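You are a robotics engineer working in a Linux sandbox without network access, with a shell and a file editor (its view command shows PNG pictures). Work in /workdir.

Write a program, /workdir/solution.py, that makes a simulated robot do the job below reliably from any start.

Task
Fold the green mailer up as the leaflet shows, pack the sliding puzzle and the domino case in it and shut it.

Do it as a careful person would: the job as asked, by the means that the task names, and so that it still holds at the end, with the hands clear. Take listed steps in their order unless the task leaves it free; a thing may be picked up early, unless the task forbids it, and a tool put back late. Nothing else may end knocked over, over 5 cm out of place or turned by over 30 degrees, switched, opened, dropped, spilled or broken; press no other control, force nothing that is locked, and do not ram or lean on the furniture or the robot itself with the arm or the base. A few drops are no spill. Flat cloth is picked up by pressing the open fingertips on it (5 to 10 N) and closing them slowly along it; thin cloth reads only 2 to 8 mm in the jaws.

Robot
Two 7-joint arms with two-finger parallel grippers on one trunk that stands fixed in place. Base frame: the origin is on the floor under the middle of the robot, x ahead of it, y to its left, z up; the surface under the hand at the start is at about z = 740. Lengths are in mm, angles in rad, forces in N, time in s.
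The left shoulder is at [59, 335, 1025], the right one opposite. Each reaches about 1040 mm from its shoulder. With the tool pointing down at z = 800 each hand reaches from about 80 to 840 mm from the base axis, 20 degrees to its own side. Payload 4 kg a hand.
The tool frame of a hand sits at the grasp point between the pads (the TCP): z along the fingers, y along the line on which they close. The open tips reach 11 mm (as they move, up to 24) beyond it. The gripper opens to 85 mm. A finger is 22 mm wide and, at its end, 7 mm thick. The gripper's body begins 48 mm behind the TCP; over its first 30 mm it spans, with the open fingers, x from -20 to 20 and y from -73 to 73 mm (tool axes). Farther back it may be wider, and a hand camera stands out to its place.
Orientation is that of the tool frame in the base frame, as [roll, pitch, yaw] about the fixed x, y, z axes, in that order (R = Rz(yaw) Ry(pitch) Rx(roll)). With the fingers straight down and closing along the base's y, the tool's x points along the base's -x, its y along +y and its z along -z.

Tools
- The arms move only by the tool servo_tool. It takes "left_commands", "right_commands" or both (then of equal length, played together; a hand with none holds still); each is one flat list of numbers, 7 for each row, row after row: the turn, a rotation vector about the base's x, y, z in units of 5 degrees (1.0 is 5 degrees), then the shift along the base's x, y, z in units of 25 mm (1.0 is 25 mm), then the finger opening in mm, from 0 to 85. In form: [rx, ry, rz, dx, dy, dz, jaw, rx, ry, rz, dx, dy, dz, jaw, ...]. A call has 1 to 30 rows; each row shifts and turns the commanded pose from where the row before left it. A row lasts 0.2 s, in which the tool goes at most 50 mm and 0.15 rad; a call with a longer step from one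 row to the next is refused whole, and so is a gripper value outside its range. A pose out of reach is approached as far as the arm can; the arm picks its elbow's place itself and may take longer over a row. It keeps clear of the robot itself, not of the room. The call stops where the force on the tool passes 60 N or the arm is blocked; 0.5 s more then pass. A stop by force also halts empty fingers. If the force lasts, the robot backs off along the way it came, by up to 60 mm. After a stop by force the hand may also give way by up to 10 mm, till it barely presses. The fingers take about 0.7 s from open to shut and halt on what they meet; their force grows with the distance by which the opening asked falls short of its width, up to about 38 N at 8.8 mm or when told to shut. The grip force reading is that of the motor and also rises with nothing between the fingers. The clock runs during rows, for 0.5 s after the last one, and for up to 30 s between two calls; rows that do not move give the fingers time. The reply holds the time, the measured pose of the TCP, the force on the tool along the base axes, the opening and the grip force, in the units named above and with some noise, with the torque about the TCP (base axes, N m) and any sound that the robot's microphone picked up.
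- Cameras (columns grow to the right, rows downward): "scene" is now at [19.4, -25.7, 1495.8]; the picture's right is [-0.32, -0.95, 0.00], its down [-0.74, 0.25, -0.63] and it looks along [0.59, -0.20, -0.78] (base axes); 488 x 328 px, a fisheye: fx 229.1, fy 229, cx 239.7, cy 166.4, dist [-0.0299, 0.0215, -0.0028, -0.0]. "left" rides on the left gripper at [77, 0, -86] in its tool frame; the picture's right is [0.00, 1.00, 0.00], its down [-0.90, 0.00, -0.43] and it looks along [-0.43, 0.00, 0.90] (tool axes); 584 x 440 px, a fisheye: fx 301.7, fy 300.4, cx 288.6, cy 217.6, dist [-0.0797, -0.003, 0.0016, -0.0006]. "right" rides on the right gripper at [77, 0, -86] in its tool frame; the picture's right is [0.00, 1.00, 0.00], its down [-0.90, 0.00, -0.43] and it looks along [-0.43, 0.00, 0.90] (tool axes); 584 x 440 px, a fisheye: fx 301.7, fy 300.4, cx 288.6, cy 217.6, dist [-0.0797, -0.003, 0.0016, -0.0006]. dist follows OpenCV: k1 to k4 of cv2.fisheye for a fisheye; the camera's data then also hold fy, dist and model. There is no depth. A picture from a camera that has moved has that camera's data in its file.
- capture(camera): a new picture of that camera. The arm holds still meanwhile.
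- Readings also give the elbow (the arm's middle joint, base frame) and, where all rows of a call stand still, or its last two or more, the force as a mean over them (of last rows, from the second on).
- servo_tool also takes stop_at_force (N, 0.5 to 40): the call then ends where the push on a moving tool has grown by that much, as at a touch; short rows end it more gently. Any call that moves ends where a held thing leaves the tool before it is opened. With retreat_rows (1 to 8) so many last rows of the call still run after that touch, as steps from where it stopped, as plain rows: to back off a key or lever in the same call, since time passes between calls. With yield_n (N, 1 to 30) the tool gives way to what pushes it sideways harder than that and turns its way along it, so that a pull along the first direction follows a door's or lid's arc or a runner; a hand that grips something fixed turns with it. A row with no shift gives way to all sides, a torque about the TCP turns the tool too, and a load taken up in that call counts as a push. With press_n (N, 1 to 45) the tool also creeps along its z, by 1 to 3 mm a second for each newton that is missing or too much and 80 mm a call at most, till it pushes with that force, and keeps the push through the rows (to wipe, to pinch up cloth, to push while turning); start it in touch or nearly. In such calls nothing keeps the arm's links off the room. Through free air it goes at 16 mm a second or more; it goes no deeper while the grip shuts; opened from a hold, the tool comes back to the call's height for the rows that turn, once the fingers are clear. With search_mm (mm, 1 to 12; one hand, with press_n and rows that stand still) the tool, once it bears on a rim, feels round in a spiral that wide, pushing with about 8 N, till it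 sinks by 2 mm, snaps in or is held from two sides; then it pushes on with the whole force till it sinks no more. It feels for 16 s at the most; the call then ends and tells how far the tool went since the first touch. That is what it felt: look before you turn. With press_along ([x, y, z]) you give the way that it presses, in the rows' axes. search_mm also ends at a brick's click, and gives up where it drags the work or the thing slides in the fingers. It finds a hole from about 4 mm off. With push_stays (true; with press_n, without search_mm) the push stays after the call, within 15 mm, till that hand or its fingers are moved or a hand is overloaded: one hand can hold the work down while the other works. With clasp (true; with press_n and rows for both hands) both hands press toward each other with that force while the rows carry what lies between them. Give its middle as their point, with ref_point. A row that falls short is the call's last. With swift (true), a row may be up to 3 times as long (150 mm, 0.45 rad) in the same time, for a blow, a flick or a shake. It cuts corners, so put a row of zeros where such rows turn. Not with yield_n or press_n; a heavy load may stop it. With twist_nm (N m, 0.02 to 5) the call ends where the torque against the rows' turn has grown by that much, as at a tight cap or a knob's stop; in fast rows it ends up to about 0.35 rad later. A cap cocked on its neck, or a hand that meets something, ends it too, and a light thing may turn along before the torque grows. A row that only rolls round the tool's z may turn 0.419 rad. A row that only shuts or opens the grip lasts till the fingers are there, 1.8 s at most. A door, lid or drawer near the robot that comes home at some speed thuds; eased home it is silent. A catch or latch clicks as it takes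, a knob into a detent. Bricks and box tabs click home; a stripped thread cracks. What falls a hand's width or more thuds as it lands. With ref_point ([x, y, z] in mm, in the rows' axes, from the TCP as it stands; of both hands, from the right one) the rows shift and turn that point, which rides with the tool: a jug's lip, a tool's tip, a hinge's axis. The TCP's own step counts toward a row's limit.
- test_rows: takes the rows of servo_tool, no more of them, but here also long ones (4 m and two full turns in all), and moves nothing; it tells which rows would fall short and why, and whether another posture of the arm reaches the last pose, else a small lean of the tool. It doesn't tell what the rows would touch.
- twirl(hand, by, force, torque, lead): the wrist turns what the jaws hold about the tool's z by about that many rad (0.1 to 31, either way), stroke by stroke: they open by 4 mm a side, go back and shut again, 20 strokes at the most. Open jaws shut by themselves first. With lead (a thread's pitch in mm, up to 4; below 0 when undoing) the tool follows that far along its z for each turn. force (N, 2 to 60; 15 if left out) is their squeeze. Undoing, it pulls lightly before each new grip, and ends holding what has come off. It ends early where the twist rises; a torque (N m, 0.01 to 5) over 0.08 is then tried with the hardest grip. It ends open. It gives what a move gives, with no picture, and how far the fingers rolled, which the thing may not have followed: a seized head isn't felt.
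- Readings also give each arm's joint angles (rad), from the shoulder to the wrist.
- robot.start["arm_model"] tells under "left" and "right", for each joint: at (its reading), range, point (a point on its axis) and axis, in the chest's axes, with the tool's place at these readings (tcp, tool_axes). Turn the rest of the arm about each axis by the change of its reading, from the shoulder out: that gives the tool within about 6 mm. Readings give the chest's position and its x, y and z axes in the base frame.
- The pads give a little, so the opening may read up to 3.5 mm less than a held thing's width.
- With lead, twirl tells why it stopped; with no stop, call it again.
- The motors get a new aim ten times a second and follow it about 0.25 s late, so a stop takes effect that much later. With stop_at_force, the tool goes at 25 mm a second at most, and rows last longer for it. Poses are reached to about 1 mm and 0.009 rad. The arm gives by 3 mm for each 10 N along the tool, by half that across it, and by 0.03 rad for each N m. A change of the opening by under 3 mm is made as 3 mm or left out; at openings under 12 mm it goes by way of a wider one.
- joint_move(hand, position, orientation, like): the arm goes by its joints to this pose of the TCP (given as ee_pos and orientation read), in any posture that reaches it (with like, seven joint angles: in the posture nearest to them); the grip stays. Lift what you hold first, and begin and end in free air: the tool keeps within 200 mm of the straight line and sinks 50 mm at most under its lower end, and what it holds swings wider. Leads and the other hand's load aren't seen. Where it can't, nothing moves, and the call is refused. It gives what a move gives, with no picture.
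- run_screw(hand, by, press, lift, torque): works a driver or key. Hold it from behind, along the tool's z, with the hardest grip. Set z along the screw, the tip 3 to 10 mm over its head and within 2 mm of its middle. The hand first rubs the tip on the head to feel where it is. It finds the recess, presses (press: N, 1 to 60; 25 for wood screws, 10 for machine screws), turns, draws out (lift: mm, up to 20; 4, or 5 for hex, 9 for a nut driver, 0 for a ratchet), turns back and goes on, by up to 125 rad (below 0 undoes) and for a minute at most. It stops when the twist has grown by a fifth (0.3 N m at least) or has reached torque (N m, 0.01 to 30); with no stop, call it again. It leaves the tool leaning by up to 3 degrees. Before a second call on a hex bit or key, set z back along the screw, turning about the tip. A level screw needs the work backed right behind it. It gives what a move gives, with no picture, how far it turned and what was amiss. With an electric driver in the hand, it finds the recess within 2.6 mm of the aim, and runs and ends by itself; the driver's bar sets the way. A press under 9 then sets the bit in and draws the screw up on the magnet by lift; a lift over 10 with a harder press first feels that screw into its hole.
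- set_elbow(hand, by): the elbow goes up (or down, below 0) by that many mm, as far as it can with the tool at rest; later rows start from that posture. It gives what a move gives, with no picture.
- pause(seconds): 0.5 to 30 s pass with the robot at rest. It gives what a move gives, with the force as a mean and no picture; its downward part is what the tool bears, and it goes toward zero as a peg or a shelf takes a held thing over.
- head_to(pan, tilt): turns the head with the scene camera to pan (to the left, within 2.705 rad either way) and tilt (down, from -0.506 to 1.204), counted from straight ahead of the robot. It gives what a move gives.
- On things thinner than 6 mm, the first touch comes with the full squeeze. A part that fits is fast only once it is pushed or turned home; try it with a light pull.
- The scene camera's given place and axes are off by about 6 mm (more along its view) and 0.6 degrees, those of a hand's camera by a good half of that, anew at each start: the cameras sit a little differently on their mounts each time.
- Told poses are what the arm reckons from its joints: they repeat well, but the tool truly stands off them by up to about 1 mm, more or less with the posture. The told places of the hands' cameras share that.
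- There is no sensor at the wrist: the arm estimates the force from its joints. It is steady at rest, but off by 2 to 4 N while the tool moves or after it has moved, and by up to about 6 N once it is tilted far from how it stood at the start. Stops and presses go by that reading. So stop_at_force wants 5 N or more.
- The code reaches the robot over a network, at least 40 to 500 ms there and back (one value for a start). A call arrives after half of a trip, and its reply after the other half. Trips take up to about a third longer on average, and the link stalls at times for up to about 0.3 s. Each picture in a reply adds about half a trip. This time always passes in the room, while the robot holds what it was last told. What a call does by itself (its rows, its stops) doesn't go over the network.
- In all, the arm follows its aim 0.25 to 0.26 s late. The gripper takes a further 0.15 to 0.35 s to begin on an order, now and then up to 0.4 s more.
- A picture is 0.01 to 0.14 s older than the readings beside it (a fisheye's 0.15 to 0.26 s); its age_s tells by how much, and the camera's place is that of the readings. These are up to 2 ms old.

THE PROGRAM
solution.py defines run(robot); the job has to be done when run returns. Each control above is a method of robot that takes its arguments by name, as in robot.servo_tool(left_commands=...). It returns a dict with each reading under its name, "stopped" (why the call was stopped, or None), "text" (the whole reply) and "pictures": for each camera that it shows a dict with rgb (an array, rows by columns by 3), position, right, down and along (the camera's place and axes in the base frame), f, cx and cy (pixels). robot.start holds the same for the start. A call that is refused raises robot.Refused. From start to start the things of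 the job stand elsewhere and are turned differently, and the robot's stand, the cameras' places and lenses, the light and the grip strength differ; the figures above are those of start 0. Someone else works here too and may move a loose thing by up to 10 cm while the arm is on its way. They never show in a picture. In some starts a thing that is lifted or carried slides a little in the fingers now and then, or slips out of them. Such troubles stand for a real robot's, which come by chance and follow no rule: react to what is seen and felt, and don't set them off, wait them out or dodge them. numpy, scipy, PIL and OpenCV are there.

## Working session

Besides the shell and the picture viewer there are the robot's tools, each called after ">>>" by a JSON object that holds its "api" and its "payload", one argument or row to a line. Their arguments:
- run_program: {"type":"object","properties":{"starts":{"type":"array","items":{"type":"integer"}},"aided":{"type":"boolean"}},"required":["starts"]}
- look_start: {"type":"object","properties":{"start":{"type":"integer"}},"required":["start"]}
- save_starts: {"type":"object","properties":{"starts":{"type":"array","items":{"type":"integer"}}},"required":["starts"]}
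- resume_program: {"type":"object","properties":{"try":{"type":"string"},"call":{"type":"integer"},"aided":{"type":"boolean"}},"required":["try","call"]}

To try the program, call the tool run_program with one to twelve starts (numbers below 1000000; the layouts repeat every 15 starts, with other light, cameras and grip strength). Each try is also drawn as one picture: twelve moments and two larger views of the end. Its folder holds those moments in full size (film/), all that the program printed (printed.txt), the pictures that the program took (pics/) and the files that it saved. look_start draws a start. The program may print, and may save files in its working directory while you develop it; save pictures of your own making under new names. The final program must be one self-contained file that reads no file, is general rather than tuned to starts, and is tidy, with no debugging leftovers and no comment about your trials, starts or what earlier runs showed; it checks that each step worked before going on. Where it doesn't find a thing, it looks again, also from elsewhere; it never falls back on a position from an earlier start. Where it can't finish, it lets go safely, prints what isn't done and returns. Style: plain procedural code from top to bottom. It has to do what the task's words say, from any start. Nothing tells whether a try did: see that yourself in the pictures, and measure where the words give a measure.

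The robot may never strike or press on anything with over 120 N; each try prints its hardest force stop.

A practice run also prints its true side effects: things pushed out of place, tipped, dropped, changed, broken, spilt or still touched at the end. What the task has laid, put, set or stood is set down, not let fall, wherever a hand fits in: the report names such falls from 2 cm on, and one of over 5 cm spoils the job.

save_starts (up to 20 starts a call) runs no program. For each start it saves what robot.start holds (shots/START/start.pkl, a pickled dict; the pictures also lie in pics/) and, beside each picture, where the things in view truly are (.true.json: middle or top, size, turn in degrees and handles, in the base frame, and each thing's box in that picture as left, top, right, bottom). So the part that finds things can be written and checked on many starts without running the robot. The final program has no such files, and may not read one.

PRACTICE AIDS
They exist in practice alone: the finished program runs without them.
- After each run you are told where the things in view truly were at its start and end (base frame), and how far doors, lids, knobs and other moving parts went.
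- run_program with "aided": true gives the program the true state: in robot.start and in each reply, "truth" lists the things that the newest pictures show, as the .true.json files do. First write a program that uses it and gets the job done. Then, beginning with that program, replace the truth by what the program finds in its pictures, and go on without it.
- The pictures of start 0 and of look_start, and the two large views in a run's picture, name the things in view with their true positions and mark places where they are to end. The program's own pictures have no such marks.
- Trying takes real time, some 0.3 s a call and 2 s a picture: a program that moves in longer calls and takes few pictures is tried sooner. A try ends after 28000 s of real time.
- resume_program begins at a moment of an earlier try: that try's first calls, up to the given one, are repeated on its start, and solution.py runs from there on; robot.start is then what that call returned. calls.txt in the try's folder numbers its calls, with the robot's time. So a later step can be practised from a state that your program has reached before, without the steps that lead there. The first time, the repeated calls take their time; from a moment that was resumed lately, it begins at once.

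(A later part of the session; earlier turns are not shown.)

```bash
cd /workdir && cat src/30_see.py src/35_items.py src/40_look.py
```

```text
# ---------------------------------------------------------------- seeing the mailer

def project(shot, points, mount=None):
    """Pixels of base-frame points; mount is the shift and turn by which the camera sits off its told place."""
    mount = S.mount[shot.name] if mount is None else mount
    d = ((points - shot.position) @ shot.axes.T - mount[:3]) @ cv2.Rodrigues(np.radians(mount[3:]))[0]
    r = np.hypot(d[..., 0], d[..., 1]) + 1e-9
    t = np.arctan2(r, d[..., 2])
    bent = t * np.polyval([*shot.dist[::-1], 1], t * t)
    return shot.centre + shot.focal * d[..., :2] * (bent / r)[..., None]


def sample(image, pixels):
    """The image's values at the given pixels; zero outside it."""
    flat = pixels.reshape(-1, 2).astype(np.float32)
    grid = np.resize(flat, (len(flat) // 1000 + 1, 1000, 2))
    values = cv2.remap(image, grid, None, cv2.INTER_LINEAR).reshape(-1, *image.shape[2:])
    return values[:len(flat)].reshape(*pixels.shape[:-1], *image.shape[2:])


def as_shot(name, picture):
    """A picture with its camera's data, and maps of the green and of the black hands, which may hide some of it."""
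    rgb = cv2.GaussianBlur(np.asarray(picture["rgb"], np.float32), (0, 0), 0.7)
    excess = rgb[..., 1] - (rgb[..., 0] + rgb[..., 2]) / 2
    green = (excess > 0.15 * rgb[..., 1] + 1.5) & (rgb[..., 1] > 1.08 * rgb[..., 0]) & (rgb[..., 1] > rgb[..., 2])
    green = cv2.morphologyEx(green.astype(np.uint8), cv2.MORPH_CLOSE, np.ones((5, 5))) > 0
    hidden = ~green & (rgb.mean(axis=-1) < 0.28 * np.percentile(rgb.mean(axis=-1), 90))
    return SimpleNamespace(
        name=name, rgb=rgb, excess=excess, green=green.astype(np.float32), hidden=hidden.astype(np.float32),
        position=np.array(picture["position"]), axes=np.array([picture["right"], picture["down"], picture["along"]]),
        focal=np.array([picture["f"], picture["fy"]]), centre=np.array([picture["cx"], picture["cy"]]),
        dist=list(picture["dist"]))


def rim_points():
    """Points along every panel's outline: the panel, the flat coordinates, and the outline's direction there."""
    rows = []
    for index, (_, _, _, outline) in enumerate(PANELS.values()):
        corners = np.array(outline, float)
        for a, b in zip(corners, np.roll(corners, -1, axis=0)):
            length = np.linalg.norm(b - a)
            count = max(1, round(length / 4))
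            rows += [(index, *(a + (b - a) * k / count), *(b - a) / length, k == 0) for k in range(count)]
    rows = np.array(rows)
    flat = np.zeros(len(rows))
    return rows[:, 0].astype(int), np.c_[rows[:, 1:3], flat], np.c_[rows[:, 3:5], flat], rows[:, 5] > 0


RIM_PANEL, RIM_POINT, RIM_WAY, RIM_CORNER = rim_points()
UNKNOWNS = ["x", "y", "yaw"] + CREASES + [(hand, k) for hand in HANDS for k in range(6)]


def known_state():
    return np.array([*S.origin[:2], S.yaw, *(S.angles[name] for name in CREASES), *S.mount["left"], *S.mount["right"]])


def keep_state(state):
    S.origin, S.yaw = np.array([*state[:2], TABLE]), float(state[2])
    S.angles = dict(zip(CREASES, map(float, state[3:])))
    S.mount.update(left=state[-12:-6], right=state[-6:])


def rim_pixels(shot, state, along=0.0):
    """Where the outline of each panel's nearer face falls in a picture."""
    places = folded(dict(zip(CREASES, state[3:]))).values()
    turns = about_z(state[2]) @ np.array([turn for turn, _ in places])
    shifts = np.array([shift for _, shift in places]) @ about_z(state[2]).T + [*state[:2], TABLE]
    facing = np.sign(np.sum((shot.position - shifts) * turns[:, :, 2], axis=1))
    shifts += turns[:, :, 2] * facing[:, None] * CARD / 2
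    points = np.einsum("nij,nj->ni", turns[RIM_PANEL], RIM_POINT + along * RIM_WAY) + shifts[RIM_PANEL]
    return project(shot, points, {"left": state[-12:-6], "right": state[-6:]}.get(shot.name))


def silhouette(shot, pixels):
    mask = np.zeros(shot.green.shape, np.uint8)
    for index in range(len(PANELS)):
        cv2.fillPoly(mask, [np.round(pixels[RIM_PANEL == index] * 16).astype(np.int32)], 1, shift=4)
    return mask.astype(np.float32)


def match_edges(shot, state, reach):
    """Pair the model's silhouette with green edges: the points, their normals, the edges, and the share found."""
    pixels = rim_pixels(shot, state)
    way = rim_pixels(shot, state, 1.0) - pixels
    normal = way[:, ::-1] * [1, -1] / (np.linalg.norm(way, axis=1, keepdims=True) + 1e-9)
    mask = silhouette(shot, pixels)
    ahead, behind = sample(mask, pixels + 2.5 * normal), sample(mask, pixels - 2.5 * normal)
    normal *= np.sign(behind - ahead)[:, None]
    in_view = np.all((pixels > 8) & (pixels < np.array(mask.shape[::-1]) - 8), axis=1)
    clear = sample(mask, pixels + 6 * normal) < 0.1
    covered = (sample(shot.hidden, pixels - 4 * normal) > 0.5) & (sample(shot.hidden, pixels + 4 * normal) > 0.5)
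    chosen = np.flatnonzero((np.abs(behind - ahead) > 0.9) & in_view & clear & ~covered & ~RIM_CORNER)
    pixels, normal = pixels[chosen], normal[chosen]
    steps = np.arange(-reach - 3, reach + 3.1, 0.5)
    lines = pixels[:, None] + steps[None, :, None] * normal[:, None]
    green, excess = sample(shot.green, lines), sample(shot.excess, lines)
    drop = np.maximum(excess[:, 4:-8] - excess[:, 8:-4], 0) * ((green[:, :-12] > 0.7) & (green[:, 12:] < 0.3))
    steps = steps[6:-6]
    peak = steps[np.argmax(drop / (1 + (steps / reach) ** 2), axis=1)]
    weight = drop ** 2 * (np.abs(steps - peak[:, None]) <= 2)
    found = weight.sum(axis=1) > 0
    offset = weight[found] @ steps / weight[found].sum(axis=1)
    edges = pixels[found] + offset[:, None] * normal[found]
    return chosen[found], normal[found], edges, np.sum(np.abs(offset) < 2.5) / max(len(chosen), 40)


def fit(shots, state, spread, widest=24):
    """Adjust the unknowns named in spread, each held to its present value that loosely, to the green edges."""
    free = [UNKNOWNS.index(name) for name in spread]
    prior, stiffness = state[free], 1 / np.array(list(spread.values()), float) ** 2
    state = state.copy()
    for reach in np.minimum([24, 24, 16, 16, 10, 10, 6, 6, 4, 4], widest):
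        matrix, pull, shares = np.diag(stiffness), stiffness * (prior - state[free]), []
        for shot in shots:
            points, normal, edges, share = match_edges(shot, state, reach)
            pixels = rim_pixels(shot, state)[points]
            miss = np.sum((edges - pixels) * normal, axis=1)
            slopes = np.array([np.sum((rim_pixels(shot, state + 0.1 * np.eye(len(state))[k])[points] - pixels)
                                      * normal, axis=1) / 0.1 for k in free])
            weight = 1 / (1 + (3 * miss / reach) ** 2) ** 2 / reach
            matrix += (slopes * weight) @ slopes.T
            pull += (slopes * weight) @ miss
            shares.append(share)
        state[free] += np.linalg.solve(matrix, pull)
    return state, min(shares)


def overlap(shot, state):
    """How well the model covers the green of a picture and nothing else."""
    return np.sum(silhouette(shot, rim_pixels(shot, state)) * (shot.green + shot.hidden / 2 - 0.5))


def search_place(shot, state, reach, turn):
    """The place and yaw, within the given ranges, at which the model lies best on the green."""
    places = folded(dict(zip(CREASES, state[3:])))
    points = []
    for name, (_, _, _, outline) in PANELS.items():
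        corners = np.c_[outline, np.zeros(len(outline))]
        points += [(0.85 * corners + 0.15 * corners.mean(axis=0)) @ places[name][0].T + places[name][1]]
    points = np.vstack(points)
    shifts = np.arange(-reach, reach + 1, 12)
    grid = np.array([(state[0] + dx, state[1] + dy, TABLE) for dx in shifts for dy in shifts])
    green, candidates = cv2.GaussianBlur(shot.green, (0, 0), 3), []
    for yaw in state[2] + np.arange(-turn, turn + 1, 6):
        cover = sample(green, project(shot, grid[:, None] + points @ about_z(yaw).T)).sum(axis=1)
        candidates += [np.r_[grid[k, :2], yaw, state[3:]] for k in np.argsort(-cover)[:4]]
    return max(candidates, key=lambda candidate: overlap(shot, candidate))


def search_angles(shot, state, ranges):
    """Try each named crease through its range and keep the angle that covers the green best."""
    for name, (low, high) in ranges.items():
        k = UNKNOWNS.index(name)
        trials = [np.r_[state[:k], angle, state[k + 1:]] for angle in np.arange(low, high + 1, 5)]
        state = max([state] + trials, key=lambda trial: overlap(shot, trial) - 3 * abs(trial[k] - state[k]))
    return state


# ---------------------------------------------------------------- seeing the table and the things to pack

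def plan_view(shot, x, y, yaw, reach, height, scale):
    """The picture as it lies on a level plane around x, y; columns run along yaw, scale mm a pixel."""
    steps = np.arange(-reach, reach + 1, scale)
    grid = np.stack([*np.meshgrid(steps, steps), np.zeros((len(steps), len(steps)))], axis=-1)
    return sample(shot.rgb, project(shot, grid @ about_z(yaw).T + [x, y, TABLE + height])) + 8


def table_edge(shot, y):
    """The x of the table's near edge, where the grey top gives way to the redder floor; None if it doesn't show."""
    colour = np.log(plan_view(shot, 470, y, 0, 200, 0, 1))[:, 50:-50]
    bare = (colour[..., 1] - (colour[..., 0] + colour[..., 2]) / 2 < 0.12) & (colour.max(axis=-1) > np.log(24))
    redness = colour[..., 0] - colour[..., 2]
    drop = cv2.blur(redness, (8, 1))[:, :-10] - cv2.blur(redness, (8, 1))[:, 10:]
    usable = cv2.erode(bare.astype(np.uint8), np.ones((3, 23)))[:, 5:-5] > 0
    score = np.sum(np.clip(drop, -0.25, 0.25) * usable, axis=0) / np.maximum(usable.sum(axis=0), 60)
    return 324.5 + np.argmax(score) if score.max() > 0.1 else None


def item_print(name, scale):
    """What an item's top looks like: how blue for the puzzle, how dark for the domino case."""
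    x, y = np.meshgrid(*(np.arange(-size // 2 + 2, size // 2 - 1) for size in ITEMS[name]))
    if name == "sliding puzzle":
        yellow = (np.round(x / 15.5) + np.round(y / 15.5)) % 2
        pattern = np.where(np.maximum(abs(x), abs(y)) > 23, 1, -yellow)
    else:
        pips = [(-10, -31), (10, -31), (-10, -11), (10, -11), (-10, 11), (0, 21), (10, 31)]
        pattern = sum(np.hypot(x - a, y - b) < 3 for a, b in pips) + 0.7 * (y == 0) * (abs(x) < 17)
    return cv2.GaussianBlur(pattern.astype(np.float32), (0, 0), 1.2)[::scale, ::scale]


def item_match(view, name, scale):
    """How well an item's print matches a plan view at best, and how many mm from the view's middle."""
    if name == "sliding puzzle":
        feature = (view[..., 2] - view[..., 0]) / (view[..., 2] + view[..., 0])
    else:
        grey = view.mean(axis=-1)
        feature = 1 - grey / cv2.morphologyEx(grey, cv2.MORPH_CLOSE, np.ones((10 // scale | 1,) * 2))
    pattern = item_print(name, scale)
    contrast = cv2.matchTemplate(feature, pattern, cv2.TM_CCOEFF) / (pattern.var() * pattern.size)
    score = cv2.matchTemplate(feature, pattern, cv2.TM_CCOEFF_NORMED) * (contrast > 0.08)
    _, best, _, place = cv2.minMaxLoc(score)
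    return best, (np.array(place) - (np.array(score.shape[::-1]) - 1) / 2) * scale


def find_item(shot, name, x, y, reach, height):
    """An item's x, y and the yaw of its width, if it lies near x, y with its top at that height."""
    period = 90 if name == "sliding puzzle" else 360
    best, yaw = 0, 0
    for turns, reach, scale in ((np.arange(0, period, 7.5), reach + 50, 2), (np.arange(-6, 7), 56, 1)):
        matches = [(*item_match(plan_view(shot, x, y, yaw + turn, reach, height, scale), name, scale), yaw + turn)
                   for turn in turns]
        best, shift, yaw = max(matches, key=lambda match: match[0])
        x, y = [x, y] + about_z(yaw)[:2, :2] @ shift
    S.best = best
    return np.array([x, y, yaw]) if best > 0.62 else None


# ---------------------------------------------------------------- looking about

def take(camera):
    return as_shot(camera, call("capture", camera=camera)["pictures"][camera])


def look(hand, ranges):
    """Fit the mailer's place, and the creases within their ranges, to a new picture. Tells whether it matched."""
    shot = take(hand)
    spread = {"x": 10, "y": 10, "yaw": 5, **{name: 3 for name in CREASES if S.angles[name]}}
    spread.update(dict.fromkeys(ranges, 12))
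    starts = (known_state(), search_angles(shot, known_state(), ranges))
    fits = [fit([shot], start, spread, widest) for start in starts for widest in (8, 24)]
    if max(share for _, share in fits) < 0.75:
        fits.append(fit([shot], search_angles(shot, search_place(shot, starts[1], 120, 30), ranges), spread))
    state, share = max(fits, key=lambda found: overlap(shot, found[0]) + 1500 * found[1])
    if share > 0.55:
        keep_state(state)
    return share > 0.55


def inspect(hand, ranges=None):
    """Look at the mailer from where a free hand is, and if need be from higher up and from aside."""
    pose = S.aim[hand]
    for shift in ([0, 0, 0], [0, 0, 70], [-50, -60 * SIDE[hand], 90]):
        if any(shift):
            move(hand, within_reach(hand, shifted(pose, shift)))
        if look(hand, ranges or {}):
            return
    raise Trouble("the mailer can't be made out")


def hover(hand, x, y, height, spin):
    """Bring a hand upright and open over a place, or as near to it as it reaches."""
    move(hand, within_reach(hand, np.array([x, y, TABLE + height, spin, 0, 0, 85])))


def find_blank():
    """Find the flat blank, and from several views of it how the hand cameras sit on their mounts."""
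    for y in (170, 20, 320, 170):
        hover("right", 500, -350, 260, 180)
        hover("left", 570, y, 270, 180)
        shot = take("left")
        start = np.r_[570, y, -90, np.zeros(len(UNKNOWNS) - 3)]
        spread = {"x": 20, "y": 20, "yaw": 10}
        state, share = fit([shot], search_place(shot, start, 240, 180), spread)
        if share < 0.5:
            continue
        keep_state(state)
        x, y, _ = to_base([0, 50, 0])
        shots = []
        for height, spin in ((230, 180), (150, 270), (230, 360)):
            hover("left", x, y, height, spin)
            shots.append(take("left"))
        hover("left", 480, 480, 260, 215)
        for height, spin in ((200, 0), (230, 180)):
            hover("right", x, min(y - 60, 60), height, spin)
            shots.append(take("right"))
        spread.update({(hand, k): 3.5 if k < 3 else 0.35 for hand in HANDS for k in range(6)})
        state, share = fit(shots, state, spread)
        if share > 0.6:
            keep_state(state)
            return shots
    raise Trouble("the flat mailer wasn't found")


def search_item(name, places):
    """Look for an item from above the given places, and then from all round them."""
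    x, y = places[0]
    for x, y in [*places, (x + 120, y), (x - 80, y - 130), (x - 80, y + 130), (620, -170), (620, -330), (620, 0)]:
        hover("right", x, y, 250, 180)
        found = find_item(take("right"), name, x, y, 280, ITEM_HEIGHT + 3)
        if found is not None:
            return found
    raise Trouble(f"the {name} wasn't found")


def survey():
    """Find the blank, the table's edge and the items, and choose where along the edge to fold."""
    hover("right", 500, -350, 260, 180)
    for hand in HANDS:
        settle_arm(hand)
    edges = [table_edge(shot, shot.position[1]) for shot in find_blank()]
    if edges.count(None) > 2:
        raise Trouble("the table's edge wasn't found")
    S.edge = np.median([edge for edge in edges if edge is not None])
    S.items = {name: search_item(name, [(640, -170)]) for name in ITEMS}
    swept = np.vstack([RIM_POINT @ about_z(yaw).T + [S.edge + x, 0, 0] for x, yaw in ((72, -65), (25, -90))])
    for S.work_y in range(200, 251, 10):
        if all(np.hypot(swept[:, 0] - x, swept[:, 1] + S.work_y - y).min() > 75 for x, y, _ in S.items.values()):
            break
    hover("right", 480, -250, 260, 180)
```

```bash
cd /workdir && cat src/50_tray.py
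```

```text
# ---------------------------------------------------------------- sliding the blank to the table's edge

def drag(shift):
    """Slide the blank under a pressing finger; it lags a little behind."""
    pose = np.r_[to_base([0, -10, 0]), 215, 0, 0, 0]
    move("left", above(pose, 60))
    hold_flat("left", pose, 12)
    move("left", shifted(S.aim["left"], shift * (1.12 + 5 / np.linalg.norm(shift))), 4)
    lift_off("left", 60)


def swivel(turn, pivot):
    """Turn the blank by pushing the edge of its left side flap round the point where it pivots."""
    way, centre = np.sign(turn), to_base(pivot)
    start = to_base([-195, 71 * way, -0.5]) - centre
    path = []
    for angle in np.linspace(0, turn + 2.3 * way, 12):
        point = centre + about_z(angle) @ start
        path.append(np.r_[point, max(270 + S.yaw + angle, 160), np.clip((420 - point[0]) / 10, 0, 12), 0, 0])
    move("left", [above(path[0], 100), above(path[0], 10)])
    move("left", path[0], 4)
    move("left", path[1:], 8)
    move("left", above(path[-1], 60))


def view_from_above(ranges=None):
    move("left", within_reach("left", np.r_[to_base([0, -10, 170]), max(270 + S.yaw, 180), 0, 0, 0]))
    inspect("left", ranges)


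def slide_to_edge():
    """Lay the blank aslant with its front wall over the table's edge, where a finger gets under it."""
    goal, yaw, pivot = np.array([S.edge + 72, S.work_y, TABLE]), -65, [60, 55, 0]
    for _ in range(12):
        view_from_above()
        if abs(wrap(yaw - S.yaw)) > 4:
            shift = goal + about_z(yaw) @ pivot - to_base(pivot)
            shift[0] = min(shift[0] + 20, 0)
            if np.linalg.norm(shift) > 40:
                drag(shift)
            else:
                swivel(np.clip(wrap(yaw - S.yaw), -40, 65), pivot)
        elif np.linalg.norm(goal - S.origin) > 5:
            drag(goal - S.origin)
        else:
            return
    raise Trouble("the blank doesn't slide into place")


# ---------------------------------------------------------------- the front and back walls

def start_back_crease():
    """Hold the back wall down and swing the front of the blank up, so that the lid stands off the table after."""
    def under(v, z, u=-35):
        return at(u, v, z, 270, 280, 50)

    def arc(a):
        r, u = between([(0, 160, -35), (60, 150, -20), (90, 145, -20)], a)
        return under(54.6 - r * cos(a) - 8 * sin(a), r * sin(a) - 8 * cos(a), u)

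    for _ in range(3):
        slide_to_edge()
        park("right", *FROM_FRONT)
        holding = at(0, 90, 0, 450, 90, 17, 85)
        move("left", above(holding, 150))
        hold_flat("left", holding, 20)
        move("right", [under(-150, 100), under(-145, -25), under(-110, -25), arc(0)])
        sweep("right", arc, 0, 92)
        sweep("right", arc, 92, 20, 25)
        move("right", [under(-150, 60), at(120, -130, 140, 270, 290, 20)])
        lift_off("left", 150)
        move("left", [at(0, 0, 150, 450, jaw=85), at(0, 0, 70, 450, jaw=85)])
        move("left", at(0, 0, 2, 450, jaw=85), 8)
        move("left", at(0, 0, 170, 450, jaw=85))
        S.angles["back wall"] = 38
        inspect("left", {"back wall": (0, 60)})
        if S.angles["back wall"] > 28:
            return
    raise Trouble("the lid doesn't stay up from the table")


def fold_back_wall():
    """Hold the base down and push the back wall far past upright, since the card springs back."""
    keys = [(35, 120, 325, 165, 78), (45, 95, 315, 160, 78), (55, 88, 305, 158, 78), (75, 56, 290, 158, 72),
            (90, 52, 280, 158, 65), (115, 50, 260, 160, 55), (150, 50, 245, 165, 45)]

    def push(a):
        r, *stance = between(keys, a)
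        return touch("back wall", {"back wall": a}, -66, 54.6 + r, *stance)

    for dwell in (15, 30, 30):
        park("left", *BEHIND_LID)
        park("right", *FROM_FRONT)
        move("left", [at(-150, 170, 120, 320, 170, 76), at(-150, 170, 44, 320, 170, 76)])
        holding = at(0, -40, 0, 270, 270, 54, 85)
        move("right", [at(120, -50, 110, 270, 280, 40, 85), above(holding, 50)])
        hold_flat("right", holding, 20)
        move("left", at(-68, 160, 44, 320, 165, 76), 20)
        sweep("left", push, 35, 156)
        wait(dwell)
        sweep("left", push, 156, 70)
        move("left", behind(S.aim["left"], 100))
        lift_off("right", 0)
        move("right", [at(0, -70, 50, 270, 270, 54, 85), at(200, -70, 140, 270, 290, 20)])
        move("left", [above(S.aim["left"], 100), at(-160, 0, 170, 270)])
        S.angles.update({"back wall": 84, "left back ear": -10, "right back ear": -10})
        view_from_above({"back wall": (35, 100)})
        if S.angles["back wall"] > 75:
            return
    raise Trouble("the back wall doesn't stay up")


def fold_front_wall():
    """Hold the base down and push the front wall from below, likewise far past upright."""
    keys = [(-20, -35, 54, 285, 50), (20, -35, 48, 285, 50), (60, -20, 45, 300, 55), (100, 12, 45, 320, 55),
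            (170, 18, 47, 330, 50)]

    def push(a):
        u, r, *stance = between(keys, a)
        return touch("front wall", {"front wall": a}, u, -54.6 - r, 270, *stance)

    for dwell in (15, 30, 30):
        park("right", *FROM_FRONT)
        holding = at(-28, 14, 0, 270, 270, 4, 85)
        move("left", above(holding, 120))
        hold_flat("left", holding, 25)
        move("right", [at(120, -140, 120, 270, 285, 30), at(-35, -145, 50, 270, 285, 50),
                       at(-35, -145, -25, 270, 285, 50), push(-20)])
        sweep("right", push, -20, 165)
        wait(dwell)
        sweep("right", push, 165, 65)
        move("right", [behind(S.aim["right"], 50), at(200, -120, 140, 270, 300, 20)])
        lift_off("left", 100)
        park("right", 0)
        S.angles.update({"front wall": 84, "left front ear": -10, "right front ear": -10})
        view_from_above({"front wall": (0, 100)})
        if S.angles["front wall"] > 72:
            return
    raise Trouble("the front wall doesn't stay up")


# ---------------------------------------------------------------- holding the mailer by its front wall

def grip_pose(hand, jaw=0, v=-54.6):
    s = SIDE[hand]
    return at(22 * s, v, 30, 270 - 270 * s, 90 - 90 * s, 18, jaw)


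def holds_card(hand):
    return 1.2 < opening(hand) < 6


def grab(hand):
    for _ in range(3):
        move(hand, above(grip_pose(hand, 50, -60), 150))
        inspect(hand)
        move(hand, above(grip_pose(hand, 50, -60), 60))
        move(hand, grip_pose(hand, 50, -60), 20)
        move(hand, [grip_pose(hand, 20, -57), *[grip_pose(hand)] * 4], 5)
        if holds_card(hand):
            S.angles["front wall"] = 90
            return
        release(hand)
    raise Trouble("the front wall can't be gripped")


def release(hand):
    move(hand, [with_jaw(above(S.aim[hand], 2), 40)] * 3)
    move(hand, above(S.aim[hand], 170))


def carry(x, y):
    """Slide the mailer square to the table's edge with the right hand, which keeps holding it."""
    goal = np.array([x, y, TABLE])
    for _ in range(4):
        if not holds_card("right"):
            release("right")
            grab("right")
        S.origin, S.yaw = goal, -90.0
        if not move("right", grip_pose("right"), 10, carrying=True):
            S.origin = S.origin + S.aim["right"][:3] - grip_pose("right")[:3]
            S.origin[2] = TABLE
        move("left", at(-170, -30, 170, 270))
        inspect("left")
        if holds_card("right") and np.linalg.norm(S.origin - goal) < 7 and abs(S.yaw + 90) < 3:
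            return
        move("left", at(-300, 10, 260, 270))
        release("right")
    raise Trouble("the mailer can't be moved into place")


# ---------------------------------------------------------------- the ears and the side walls

def fold_ear(hand, name):
    s, end = SIDE[hand], 1 if "back" in name else -1

    def push(a):
        toward, lean = between([(0, 0, 55), (90, 0, 55), (170, -28 * end, 40)], a)
        return touch(name, {"back wall": 83, "front wall": 90, name: a}, 121 * s, 74 * end,
                     270, 90 - s * (90 - toward), lean)

    beside = shifted(push(-25), about_z(S.yaw) @ [0, 16 * end, 0])
    move(hand, [behind(beside, 70), beside, push(-25)])
    sweep(hand, push, -25, 164)
    wait(3)
    sweep(hand, push, 164, 65)
    move(hand, behind(S.aim[hand], 70))
    S.angles[name] = 92


def fold_ears(hand):
    """Turn both ears of this hand's side in, while the other hand holds the mailer."""
    s, ears = SIDE[hand], [f"{hand} front ear", f"{hand} back ear"]
    for _ in range(3):
        park(hand, *FROM_SIDE[hand])
        move(hand, at(190 * s, -60, 150, 270, 90 - 90 * s, 45))
        fold_ear(hand, ears[0])
        move(hand, [at(190 * s, 20, 90, 270, 90 - 90 * s, 55), at(190 * s, 105, 80, 270, 90 - 90 * s, 55)])
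        fold_ear(hand, ears[1])
        move(hand, at(170 * s, -30, 170, 270, 90 - 90 * s, 15))
        inspect(hand, dict.fromkeys(ears, (-15, 95)))
        if min(S.angles[name] for name in ears) > 45:
            S.angles.update(dict.fromkeys(ears, 92))
            return
    raise Trouble(f"the {hand} ears don't stay in")


def straighten_back_wall():
    """The side walls only roll in over the ears when the back wall stands about upright."""
    def push(a):
        return touch("back wall", {"back wall": a}, 70, 100.6, 270, 20, 58)

    move("right", [at(190, 105, 100, 270, 0, 55), behind(push(55), 70), push(55)])
    sweep("right", push, 55, 100, 8)
    wait(3)
    sweep("right", push, 100, 70, 5)
    move("right", behind(S.aim["right"], 70))


def raise_right_wall():
    """Get under the right side flap where it overhangs the table and stand it up."""
    def push(a):
        r, v, *stance = between([(15, 48, -44, 300, 50), (40, 48, -44, 320, 56), (70, 50, -43, 335, 56),
                                 (90, 52, -42, 340, 55)], a)
        return touch("right outer wall", {"right outer wall": a}, 88.2 + r, v, 270, *stance)

    before = shifted(push(-20), about_z(S.yaw) @ [0, -35, 0])
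    park("right")
    move("right", [above(before, 120), before, push(-20)], 30)
    sweep("right", push, -20, 90)
    wait(3)
    move("right", [push(70), at(160, -40, 45, 270, 345, 56), at(260, -40, 80, 270, 345, 56)], 20)


def raise_left_wall():
    """The same on the left, where the arm has to come from the flap's end."""
    def corner_at(u, v, z, toward, lean):
        pose = at(u, v, z, toward + 180, toward, lean)
        return shifted(pose, -11 * axes(pose)[:, 0])

    path = [corner_at(*key) for key in (
        (-240, -42, -10, 208, 62), (-205, -42, -10, 208, 62), (-203, -40, 20, 204, 62), (-185, -25, 45, 192, 65),
        (-155, -10, 45, 180, 65), (-128, 0, 42, 180, 65), (-105, 0, 48, 180, 65), (-89, 0, 52, 180, 62))]
    park("left", *AT_FLAP_END)
    move("left", [above(path[0], 120), path[0]])
    move("left", path[1:], 13)
    wait(3)
    move("left", [*path[6:3:-1], corner_at(-260, 0, 80, 180, 60)], 25)


def roll_wall(hand):
    """Roll the inner wall over the ears with the open fingers as a vee, and press its tabs into their slots."""
    s = SIDE[hand]
    keys = [(185, 78, 76, 20), (150, 84, 76, 32), (122, 90, 74, 46), (94, 96, 66, 58), (66, 94, 52, 62),
            (48, 78, 38, 62), (42, 57, 26, 56), (44, 36, 10, 46), (54, 20, 0, 35.5), (60, 15, 0, 29.5),
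            (69, 18, 8, 20.7), (76, 16.5, 5, 13.6), (80.3, 15, 0, 9.2)]
    path = [at(s * (u + jaw / 2 * cos(lean)), -4, z - jaw / 2 * sin(lean), 270, 90 - 90 * s, lean, jaw)
            for u, z, lean, jaw in keys]
    park(hand, *FROM_SIDE[hand])
    move(hand, [behind(path[0], 70), path[0]])
    move(hand, path[1:7], 10)
    move(hand, path[7:10], 8)
    move(hand, [*path[10:], path[-1], path[-1]], 4)
    move(hand, at(85 * s, 30, 24, 270, 270, 36, path[-1][6]), 6)
    bear_down(hand, 44, force(hand), sink=12)
    move(hand, np.r_[measured(hand)[:3], S.aim[hand][3:]], 8)
    set_jaw(hand, 34)
    move(hand, [behind(S.aim[hand], 40), at(85 * s, -4, 110, 270, 270, 10, 34)])


def fold_side_wall(hand):
    """Fold this hand's side wall until it stands locked, while the other hand holds the mailer."""
    s, (outer, top, inner) = SIDE[hand], (f"{hand} {part}" for part in ("outer wall", "wall top", "inner wall"))
    for _ in range(3):
        if S.angles[outer] < 30:
            raise_left_wall() if hand == "left" else raise_right_wall()
        if hand == "left":
            S.angles[outer] = 52
            park(hand)
            carry(max(S.edge + 25, 540), 150)
        roll_wall(hand)
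        move(hand, at(170 * s, -30, 170, 270, 90 - 90 * s, 15))
        S.angles.update(dict.fromkeys((outer, top, inner), 90))
        inspect(hand, {outer: (0, 90), top: (0, 90), inner: (0, 90)})
        if S.angles[outer] > 78:
            S.angles.update(dict.fromkeys((outer, top, inner), 90))
            move(hand, at(85 * s, -4, 110, 270))
            press_on(hand, at(85 * s, -4, 66, 270), 32)
            lift_off(hand, 100)
            return
    raise Trouble(f"the {hand} side wall doesn't lock")


def fold_all_ears():
    park("left")
    grab("right")
    carry(S.edge + 25, S.work_y)
    fold_ears("left")
    change_hands("left")
    fold_ears("right")
    straighten_back_wall()


def change_hands(holder):
    """Let this hand take over the hold on the front wall."""
    other = "right" if holder == "left" else "left"
    park(holder, 270 - 270 * SIDE[holder])
    release(other)
    park(other)
    grab(holder)


def fold_side_walls():
    fold_side_wall("right")
    change_hands("right")
    fold_side_wall("left")
```

```bash
cd /workdir && cat src/60_pack.py src/70_lid.py src/90_run.py extra.py mk2.sh
```

```text
# ---------------------------------------------------------------- packing

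def grasp_pose(name):
    """The best pose, down at the table, for taking an item across its width.

    The hand leans toward its camera, as it must in the box to keep off the lid, and further where reach needs it.
    """
    x, y, yaw = S.items[name]
    to_shoulder = np.array([59 - x, -335 - y]) / np.hypot(59 - x, -335 - y)
    choices = []
    for turn in (0, 90, 180, 270) if name == "sliding puzzle" else (90, 270):
        spin = 40 + wrap(yaw + turn - 40)
        side = np.array([cos(spin), sin(spin)])
        for extra in range(25):
            pose = np.r_[x, y, TABLE, spin, 12 * side + extra * to_shoulder, ITEMS[name][0] + 22]
            if not overreach("right", above(pose, 80)).any():
                break
        cost = 8 * extra + 0.1 * abs(spin - 130) + 200 * (pose[4:6] @ side < 9)
        cost += max(0, 230 - np.linalg.norm([x, y] + 110 * side - S.origin[:2]))
        for other in S.items.values():
            gaps = [np.linalg.norm([x, y] + way * 45 * axes(pose)[:2, 1] - other[:2]) for way in (1, -1)]
            cost += 0 if other is S.items[name] else 3 * max(0, 80 - min(gaps))
        choices.append((cost, pose))
    return min(choices, key=lambda choice: choice[0])[1]


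def holds_item(name):
    return abs(opening("right") - ITEMS[name][0] + 1) < 3.5


def feel_down(pose):
    """Lower the right hand toward a pose until it touches. Tells how far above the pose that was."""
    move("right", above(pose, 16), 5, stop_at_force=8) and move("right", above(pose, -3), 2, stop_at_force=8)
    return measured("right")[2] - pose[2]


def pick(name):
    """Take an item off the board or the table. Tells how far the hand leans toward its camera."""
    for _ in range(6):
        x, y, _ = S.items[name]
        hover("right", x - 10, y, 150, 180)
        found = find_item(take("right"), name, x, y, 130, ITEM_HEIGHT + 3)
        S.items[name] = search_item(name, [(x, y)]) if found is None else found
        pose = grasp_pose(name)
        move("right", [within_reach("right", above(pose, 150)), above(pose, 80)])
        found = find_item(take("right"), name, *pose[:2], 30, ITEM_HEIGHT + 4)
        if found is not None and np.linalg.norm(found[:2] - pose[:2]) < 12:
            pose[:4] = *found[:2], TABLE, pose[3] + wrap(found[2] - pose[3], 90)
            frame = axes(pose)
            pose[2] += 11 * abs(frame[2, 0]) + (pose[6] / 2 + 5) * abs(frame[2, 1])
            move("right", above(pose, 32), 25)
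            clearance = feel_down(pose)
            if clearance < 10:
                move("right", above(pose, max(clearance, 0) + 3), 5)
                set_jaw("right", ITEMS[name][0] - 7)
                if holds_item(name):
                    return pose[4] * cos(pose[3]) + pose[5] * sin(pose[3])
                set_jaw("right", pose[6])
        move("right", within_reach("right", above(S.aim["right"], 120)))
    raise Trouble(f"the {name} can't be picked up")


def packing_pose(u, v, z, pitch, roll, jaw):
    return at(u, v, z, 270, np.degrees(np.arctan2(-pitch, roll)), np.hypot(pitch, roll), jaw)


def set_down(name, pose):
    """Lower a held item until it rests, let go and draw back; unless it meets something on the way."""
    if feel_down(pose) > 16 and holds_item(name):
        move("right", above(pose, 90), 20, carrying=True)
        return False
    move("right", above(np.r_[measured("right")[:3], S.aim["right"][3:]], 0.5))
    set_jaw("right", ITEMS[name][0] + 6)
    move("right", behind(S.aim["right"], 90), 20)
    return True


def carry_in(name, pitch, u, roll):
    """Bring the held item low to the mailer, see how it sits in the fingers, and set it down inside at u."""
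    jaw = S.aim["right"][6]
    beside = packing_pose(250, 10, 50, pitch, 0, jaw)
    lifted = within_reach("right", above(S.aim["right"], 40))
    if not (move("right", [lifted, packing_pose(310, 10, 50, pitch, 0, jaw), beside], 25, carrying=True)
            and holds_item(name)):
        return
    held = find_item(take("right"), name, *beside[:2], 20, 50 + ITEM_HEIGHT - 5)
    if held is not None:
        goal = packing_pose(u, 3 - to_box([*held[:2], 0])[1] + 10, 7 + roll / 3, pitch, roll, jaw)
        over = [packing_pose(170, 0, 95, pitch, 0, jaw), above(goal, 88)]
        if not move("right", over, 25, carrying=True) or set_down(name, goal):
            return
        move("right", over[0], 25, carrying=True)
    set_down(name, above(beside, -45))


def in_box(name):
    """Where an item lies in the mailer, as u, v and turn; None if it isn't seen there."""
    move("right", [above(S.aim["right"], max(0, TABLE + 100 - S.aim["right"][2])), packing_pose(10, 0, 130, 12, 5, 85)])
    inspect("right")
    found = find_item(take("right"), name, *S.origin[:2], 60, ITEM_HEIGHT + CARD)
    if found is None:
        return None
    u, v, _ = to_box([*found[:2], 0])
    return (u, v, wrap(found[2] - S.yaw, 90)) if abs(u) < 65 and abs(v) < 35 else None


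def pack(name, u, roll):
    for _ in range(5):
        carry_in(name, pick(name), u, roll)
        x, y = S.aim["right"][:2]
        place = in_box(name)
        if place:
            del S.items[name]
            return place
        S.items[name] = search_item(name, [(x, min(y, 0))])
    raise Trouble(f"the {name} doesn't get into the mailer")


def pack_puzzle():
    """Set the puzzle down in the mailer and push it to the right, short of where the lid's wing comes in."""
    carry(S.edge + 80, 200)
    release("right")
    move("left", at(-300, 10, 260, 270))
    u, v, _ = pack("sliding puzzle", 13, 0)
    for _ in range(3):
        if u > 30:
            return
        start = packing_pose(u - 28 - 24, v, 9, 12, 8, 0)
        move("right", [above(start, 90), above(start, 80), above(start, 20)], 25)
        move("right", [start, packing_pose(33 - 28 - 14, v, 9, 12, 8, 0)], 4)
        move("right", [start, above(start, 90)], 20)
        u, v, _ = in_box("sliding puzzle") or (0, 0, 0)
    raise Trouble("the puzzle doesn't slide aside")


def pack_domino_case():
    """The hand only gets near enough to the left wall by leaning away from it."""
    pack("domino case", -35, 13)


# ---------------------------------------------------------------- the lid

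def fold_wing(hand):
    """Crimp a wing against the upright lid between the open fingers."""
    s, name = SIDE[hand], f"{hand} wing"

    def crimp(u, v, jaw):
        return at(s * u, v + jaw / 2, 124, 270 - 90 * s, 90 - 90 * s, 75, jaw)

    path = [crimp(*key) for key in ((120, 82, 0), (118, 52, 0), (106, 30, 14), (88, 14, 58), (66, 11, 56),
                                    (48, 21, 39), (37, 36, 21.5), (33, 46.5, 10))]
    for dwell in (3, 15, 15):
        park(hand, 270 - 90 * s)
        move(hand, [above(behind(path[0], 60), 40), path[0]])
        move(hand, path[1:], 10)
        wait(dwell)
        move(hand, crimp(50, -8, 72), 15)
        move(hand, behind(S.aim[hand], 110))
        S.angles[name] = 99
        move(hand, at(150 * s, -60, 200, 270, 90 - 90 * s, 15))
        inspect(hand, {name: (0, 110)})
        if S.angles[name] > 88:
            return
    raise Trouble(f"the {name} doesn't stay folded")


def fold_wings():
    park("right", 0)
    grab("right")
    carry(max(575, S.edge + 70), 160)
    fold_wing("left")
    change_hands("left")
    fold_wing("right")
    release("left")


def lid_point(name, lid, tuck, v, out=0.0):
    """The v and z of a point on the lid or its tuck flap."""
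    return on_panel(name, {"back wall": 90, "lid": lid, "tuck": tuck}, 0, v, out)[1:]


def over_lid(v, z, lean, jaw):
    """A pose over the mailer's middle, the fingers closing from front to back, by the tip of the front one."""
    return at(0, v + jaw / 2 * cos(lean), z + jaw / 2 * sin(lean), 360, 270, lean, jaw)


def steady_mailer():
    """Hold the mailer down by the top of its right wall, with the camera facing the lid's side."""
    park("right", 180)
    inspect("right")
    pose = at(86.5, -4, 65.8, 180, 0, 78, 60)
    pose = shifted(pose, 11 * axes(pose)[:, 0])
    move("right", above(behind(pose, 30), 40))
    press_on("right", pose, 14)


def bend_tuck():
    """Pinch the tuck flap and bend it forward. It has to keep some spring, which holds the lid shut."""
    def pinch(lid, tuck, jaw=0):
        return at(0, *lid_point("tuck", lid, tuck, 247), 360, 270, lid + tuck, jaw)

    park("left", 360)
    steady_mailer()
    for _ in range(3):
        lid, tuck = S.angles["lid"], S.angles["tuck"]
        move("left", [at(-150, 70, 290, 360, jaw=60), behind(pinch(lid, tuck, 60), 80), pinch(lid, tuck, 60)])
        move("left", [pinch(lid, tuck, jaw) for jaw in (30, 10, 0, 0, 0, 0)])
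        if holds_card("left"):
            sweep("left", lambda a: pinch(-25 * a / 118, a), tuck, 118, 15)
            wait(4)
            move("left", [pinch(-20, 95), pinch(-10, 72)], 15)
            S.angles.update(lid=-6, tuck=67)
        set_jaw("left", 40)
        move("left", behind(S.aim["left"], 60))
        if look("right", {"lid": (-20, 20), "tuck": (0, 90)}) and S.angles["tuck"] > 52:
            return
    raise Trouble("the tuck flap doesn't stay bent")


def shut_lid():
    """Bring the lid down with the back finger while the front one steers the tuck flap inside the front wall."""
    def on_lid(lid, from_edge, lean, jaw):
        v, z = lid_point("lid", lid, 0, 223 - from_edge, CARD / 2)
        return over_lid(v - jaw * cos(lean), z - jaw * sin(lean), lean, jaw)

    def on_both(lid, tuck):
        front = lid_point("tuck", lid, tuck, 261, CARD / 2)
        span = lid_point("lid", lid, tuck, 188, CARD / 2) - front
        return over_lid(*front, np.degrees(np.arctan2(span[1], span[0])), np.linalg.norm(span))

    for _ in range(3):
        move("left", [at(0, -40, 260, 360, 270, 45, 85), over_lid(15, 245, 0, 85), over_lid(15, 154, 0, 85)])
        move("left", [on_lid(0, 16, 0, 85), on_lid(20, 20, 0, 85), on_lid(38, 28, -4, 85), on_lid(52, 35, -12, 85)], 12)
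        for stretch in ([(52, 66), (52, 88), (52, 110)], [(59, 110)], [(67, 109)]):
            move("left", [on_both(*angles) for angles in stretch], 6)
        move("left", on_lid(70, 35, 20, 62), 6)
        move("left", over_lid(-82, 72, 5, 60), 8)
        move("left", over_lid(-84, 62, 0, 60), 3)
        move("left", above(S.aim["left"], 150))
        S.angles.update(lid=90, tuck=90)
        wait(3)
        inspect("left", {"lid": (50, 90), "tuck": (55, 90)})
        if S.angles["lid"] > 85:
            lift_off("right", 20)
            move("right", behind(S.aim["right"], 60))
            return
    raise Trouble("the lid doesn't stay shut")


# ---------------------------------------------------------------- the job

def begin(robot):
    S.robot, S.reply, S.clicks = robot, robot.start, 0
    S.aim = dict.fromkeys(HANDS, np.array([0, 0, 0, 180.0]))
    S.aim = {hand: measured(hand) for hand in HANDS}
    S.mount = {hand: np.zeros(6) for hand in HANDS}
    S.origin, S.yaw, S.angles = np.array([570, 150, TABLE]), -90.0, dict.fromkeys(CREASES, 0.0)


def clear_hands():
    for hand in HANDS:
        park(hand)


STEPS = [("find the mailer and the items", survey), ("start the back crease", start_back_crease),
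         ("fold the back wall", fold_back_wall), ("fold the front wall", fold_front_wall),
         ("fold the ears in", fold_all_ears), ("fold the side walls", fold_side_walls),
         ("pack the sliding puzzle", pack_puzzle), ("pack the domino case", pack_domino_case),
         ("fold the lid's wings", fold_wings), ("bend the tuck flap", bend_tuck), ("shut the lid", shut_lid),
         ("clear the hands", clear_hands)]


def run(robot):
    begin(robot)
    for index, (_, step) in enumerate(STEPS):
        try:
            step()
        except (Trouble, robot.Refused) as trouble:
            print(f"Stopped because {trouble}. Not done:", ", ".join(what for what, _ in STEPS[index:]))
            return
    print("The mailer is folded, packed and shut.")

def steps(a,b=99):
    for what,step in STEPS[a:b]:
        note('=====',what,'t',S.reply['t'])
        try: step()
        except (Trouble,S.robot.Refused) as e:
            import traceback; note('TROUBLE',e,[f'{f.name}:{f.lineno}' for f in traceback.extract_tb(e.__traceback__)]); print('TROUBLE',e)
            for h in HANDS: note(h,S.reply[h+'_joint angles'],S.aim[h])
            call('capture',camera='scene'); report('end'); return
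    call('capture',camera='scene'); report('end')
_find_item=find_item
def find_item(shot,name,*a):
    r=_find_item(shot,name,*a); t=D.T.get(name)
    note('item',name,f'{S.best:.2f}',r,(f"err {np.r_[r[:2]-t['centre'][:2],wrap(r[2]-t['yaw'],90)]} z {t['centre'][2]} tilt {t['tilt']}" if r is not None and t and name in D.seen else t and (t['centre'],t['tilt'],name in D.seen))); return r
_feel=feel_down
def feel_down(pose):
    r=_feel(pose); note('feel',round(r,1),force('right'),opening('right')); return r
def ang(tag,*cams):
    seen=set()
    for c in cams or ('scene',): call('capture',camera=c); seen|=set(D.seen)
    m=D.T['green mailer']
    note(tag,' '.join(f"{short(n)}={D.T[n]['now']:.0f}" for n in CREASES if n in seen and abs(D.T[n]['now'])>0.5),'| box',to_box(m['centre']),m['yaw'],m['tilt'],
         *[f"| {h[0]} {to_box(measured(h)[:3])} F {force(h)@about_z(S.yaw)} op {opening(h)} {S.reply[h+'_finger_force']}" for h in HANDS])
_bear=bear_down
def bear_down(hand,push,*a,**k):
    other='left' if hand=='right' else 'right'
    if push>40: ang('before','scene',other)
    _bear(hand,push,*a,**k)
    if push>40: ang('after','scene',other); note(S.reply[hand+'_joint angles'],S.reply[hand+'_elbow'])
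#!/bin/bash
# mk2.sh ["body" [run call]]  : dev build;   mk2.sh final : final build
if [ "$1" = final ]; then cat src/*.py > solution.py; python3 -m py_compile solution.py; exit; fi
cat src/*.py dev.py extra.py > solution.py
R=None
if [ -n "$2" ]; then R=$(python3 -c "
import pickle,glob
d=pickle.load(open(glob.glob('runs/$2*')[0]+'/saved.pkl','rb')); n=$3; print((n,d[n]))"); fi
echo "RESUME=$R" >> solution.py
if [ -n "$1" ]; then printf 'def run(robot):\n    begin(robot)\n    %s\n' "$1" >> solution.py; fi
python3 -m py_compile solution.py
```

```bash
cd /workdir; ls runs | tail -20
```

```text
035_start4
036_start4
037_start4
038_start4
039_start4
040_start4
041_start4
042_start4
043_start0
043_start9
044_start13
044_start27
044_start8
045_start0
045_start13
045_start4
046_start0
047_start0
048_start0
049_start0
```

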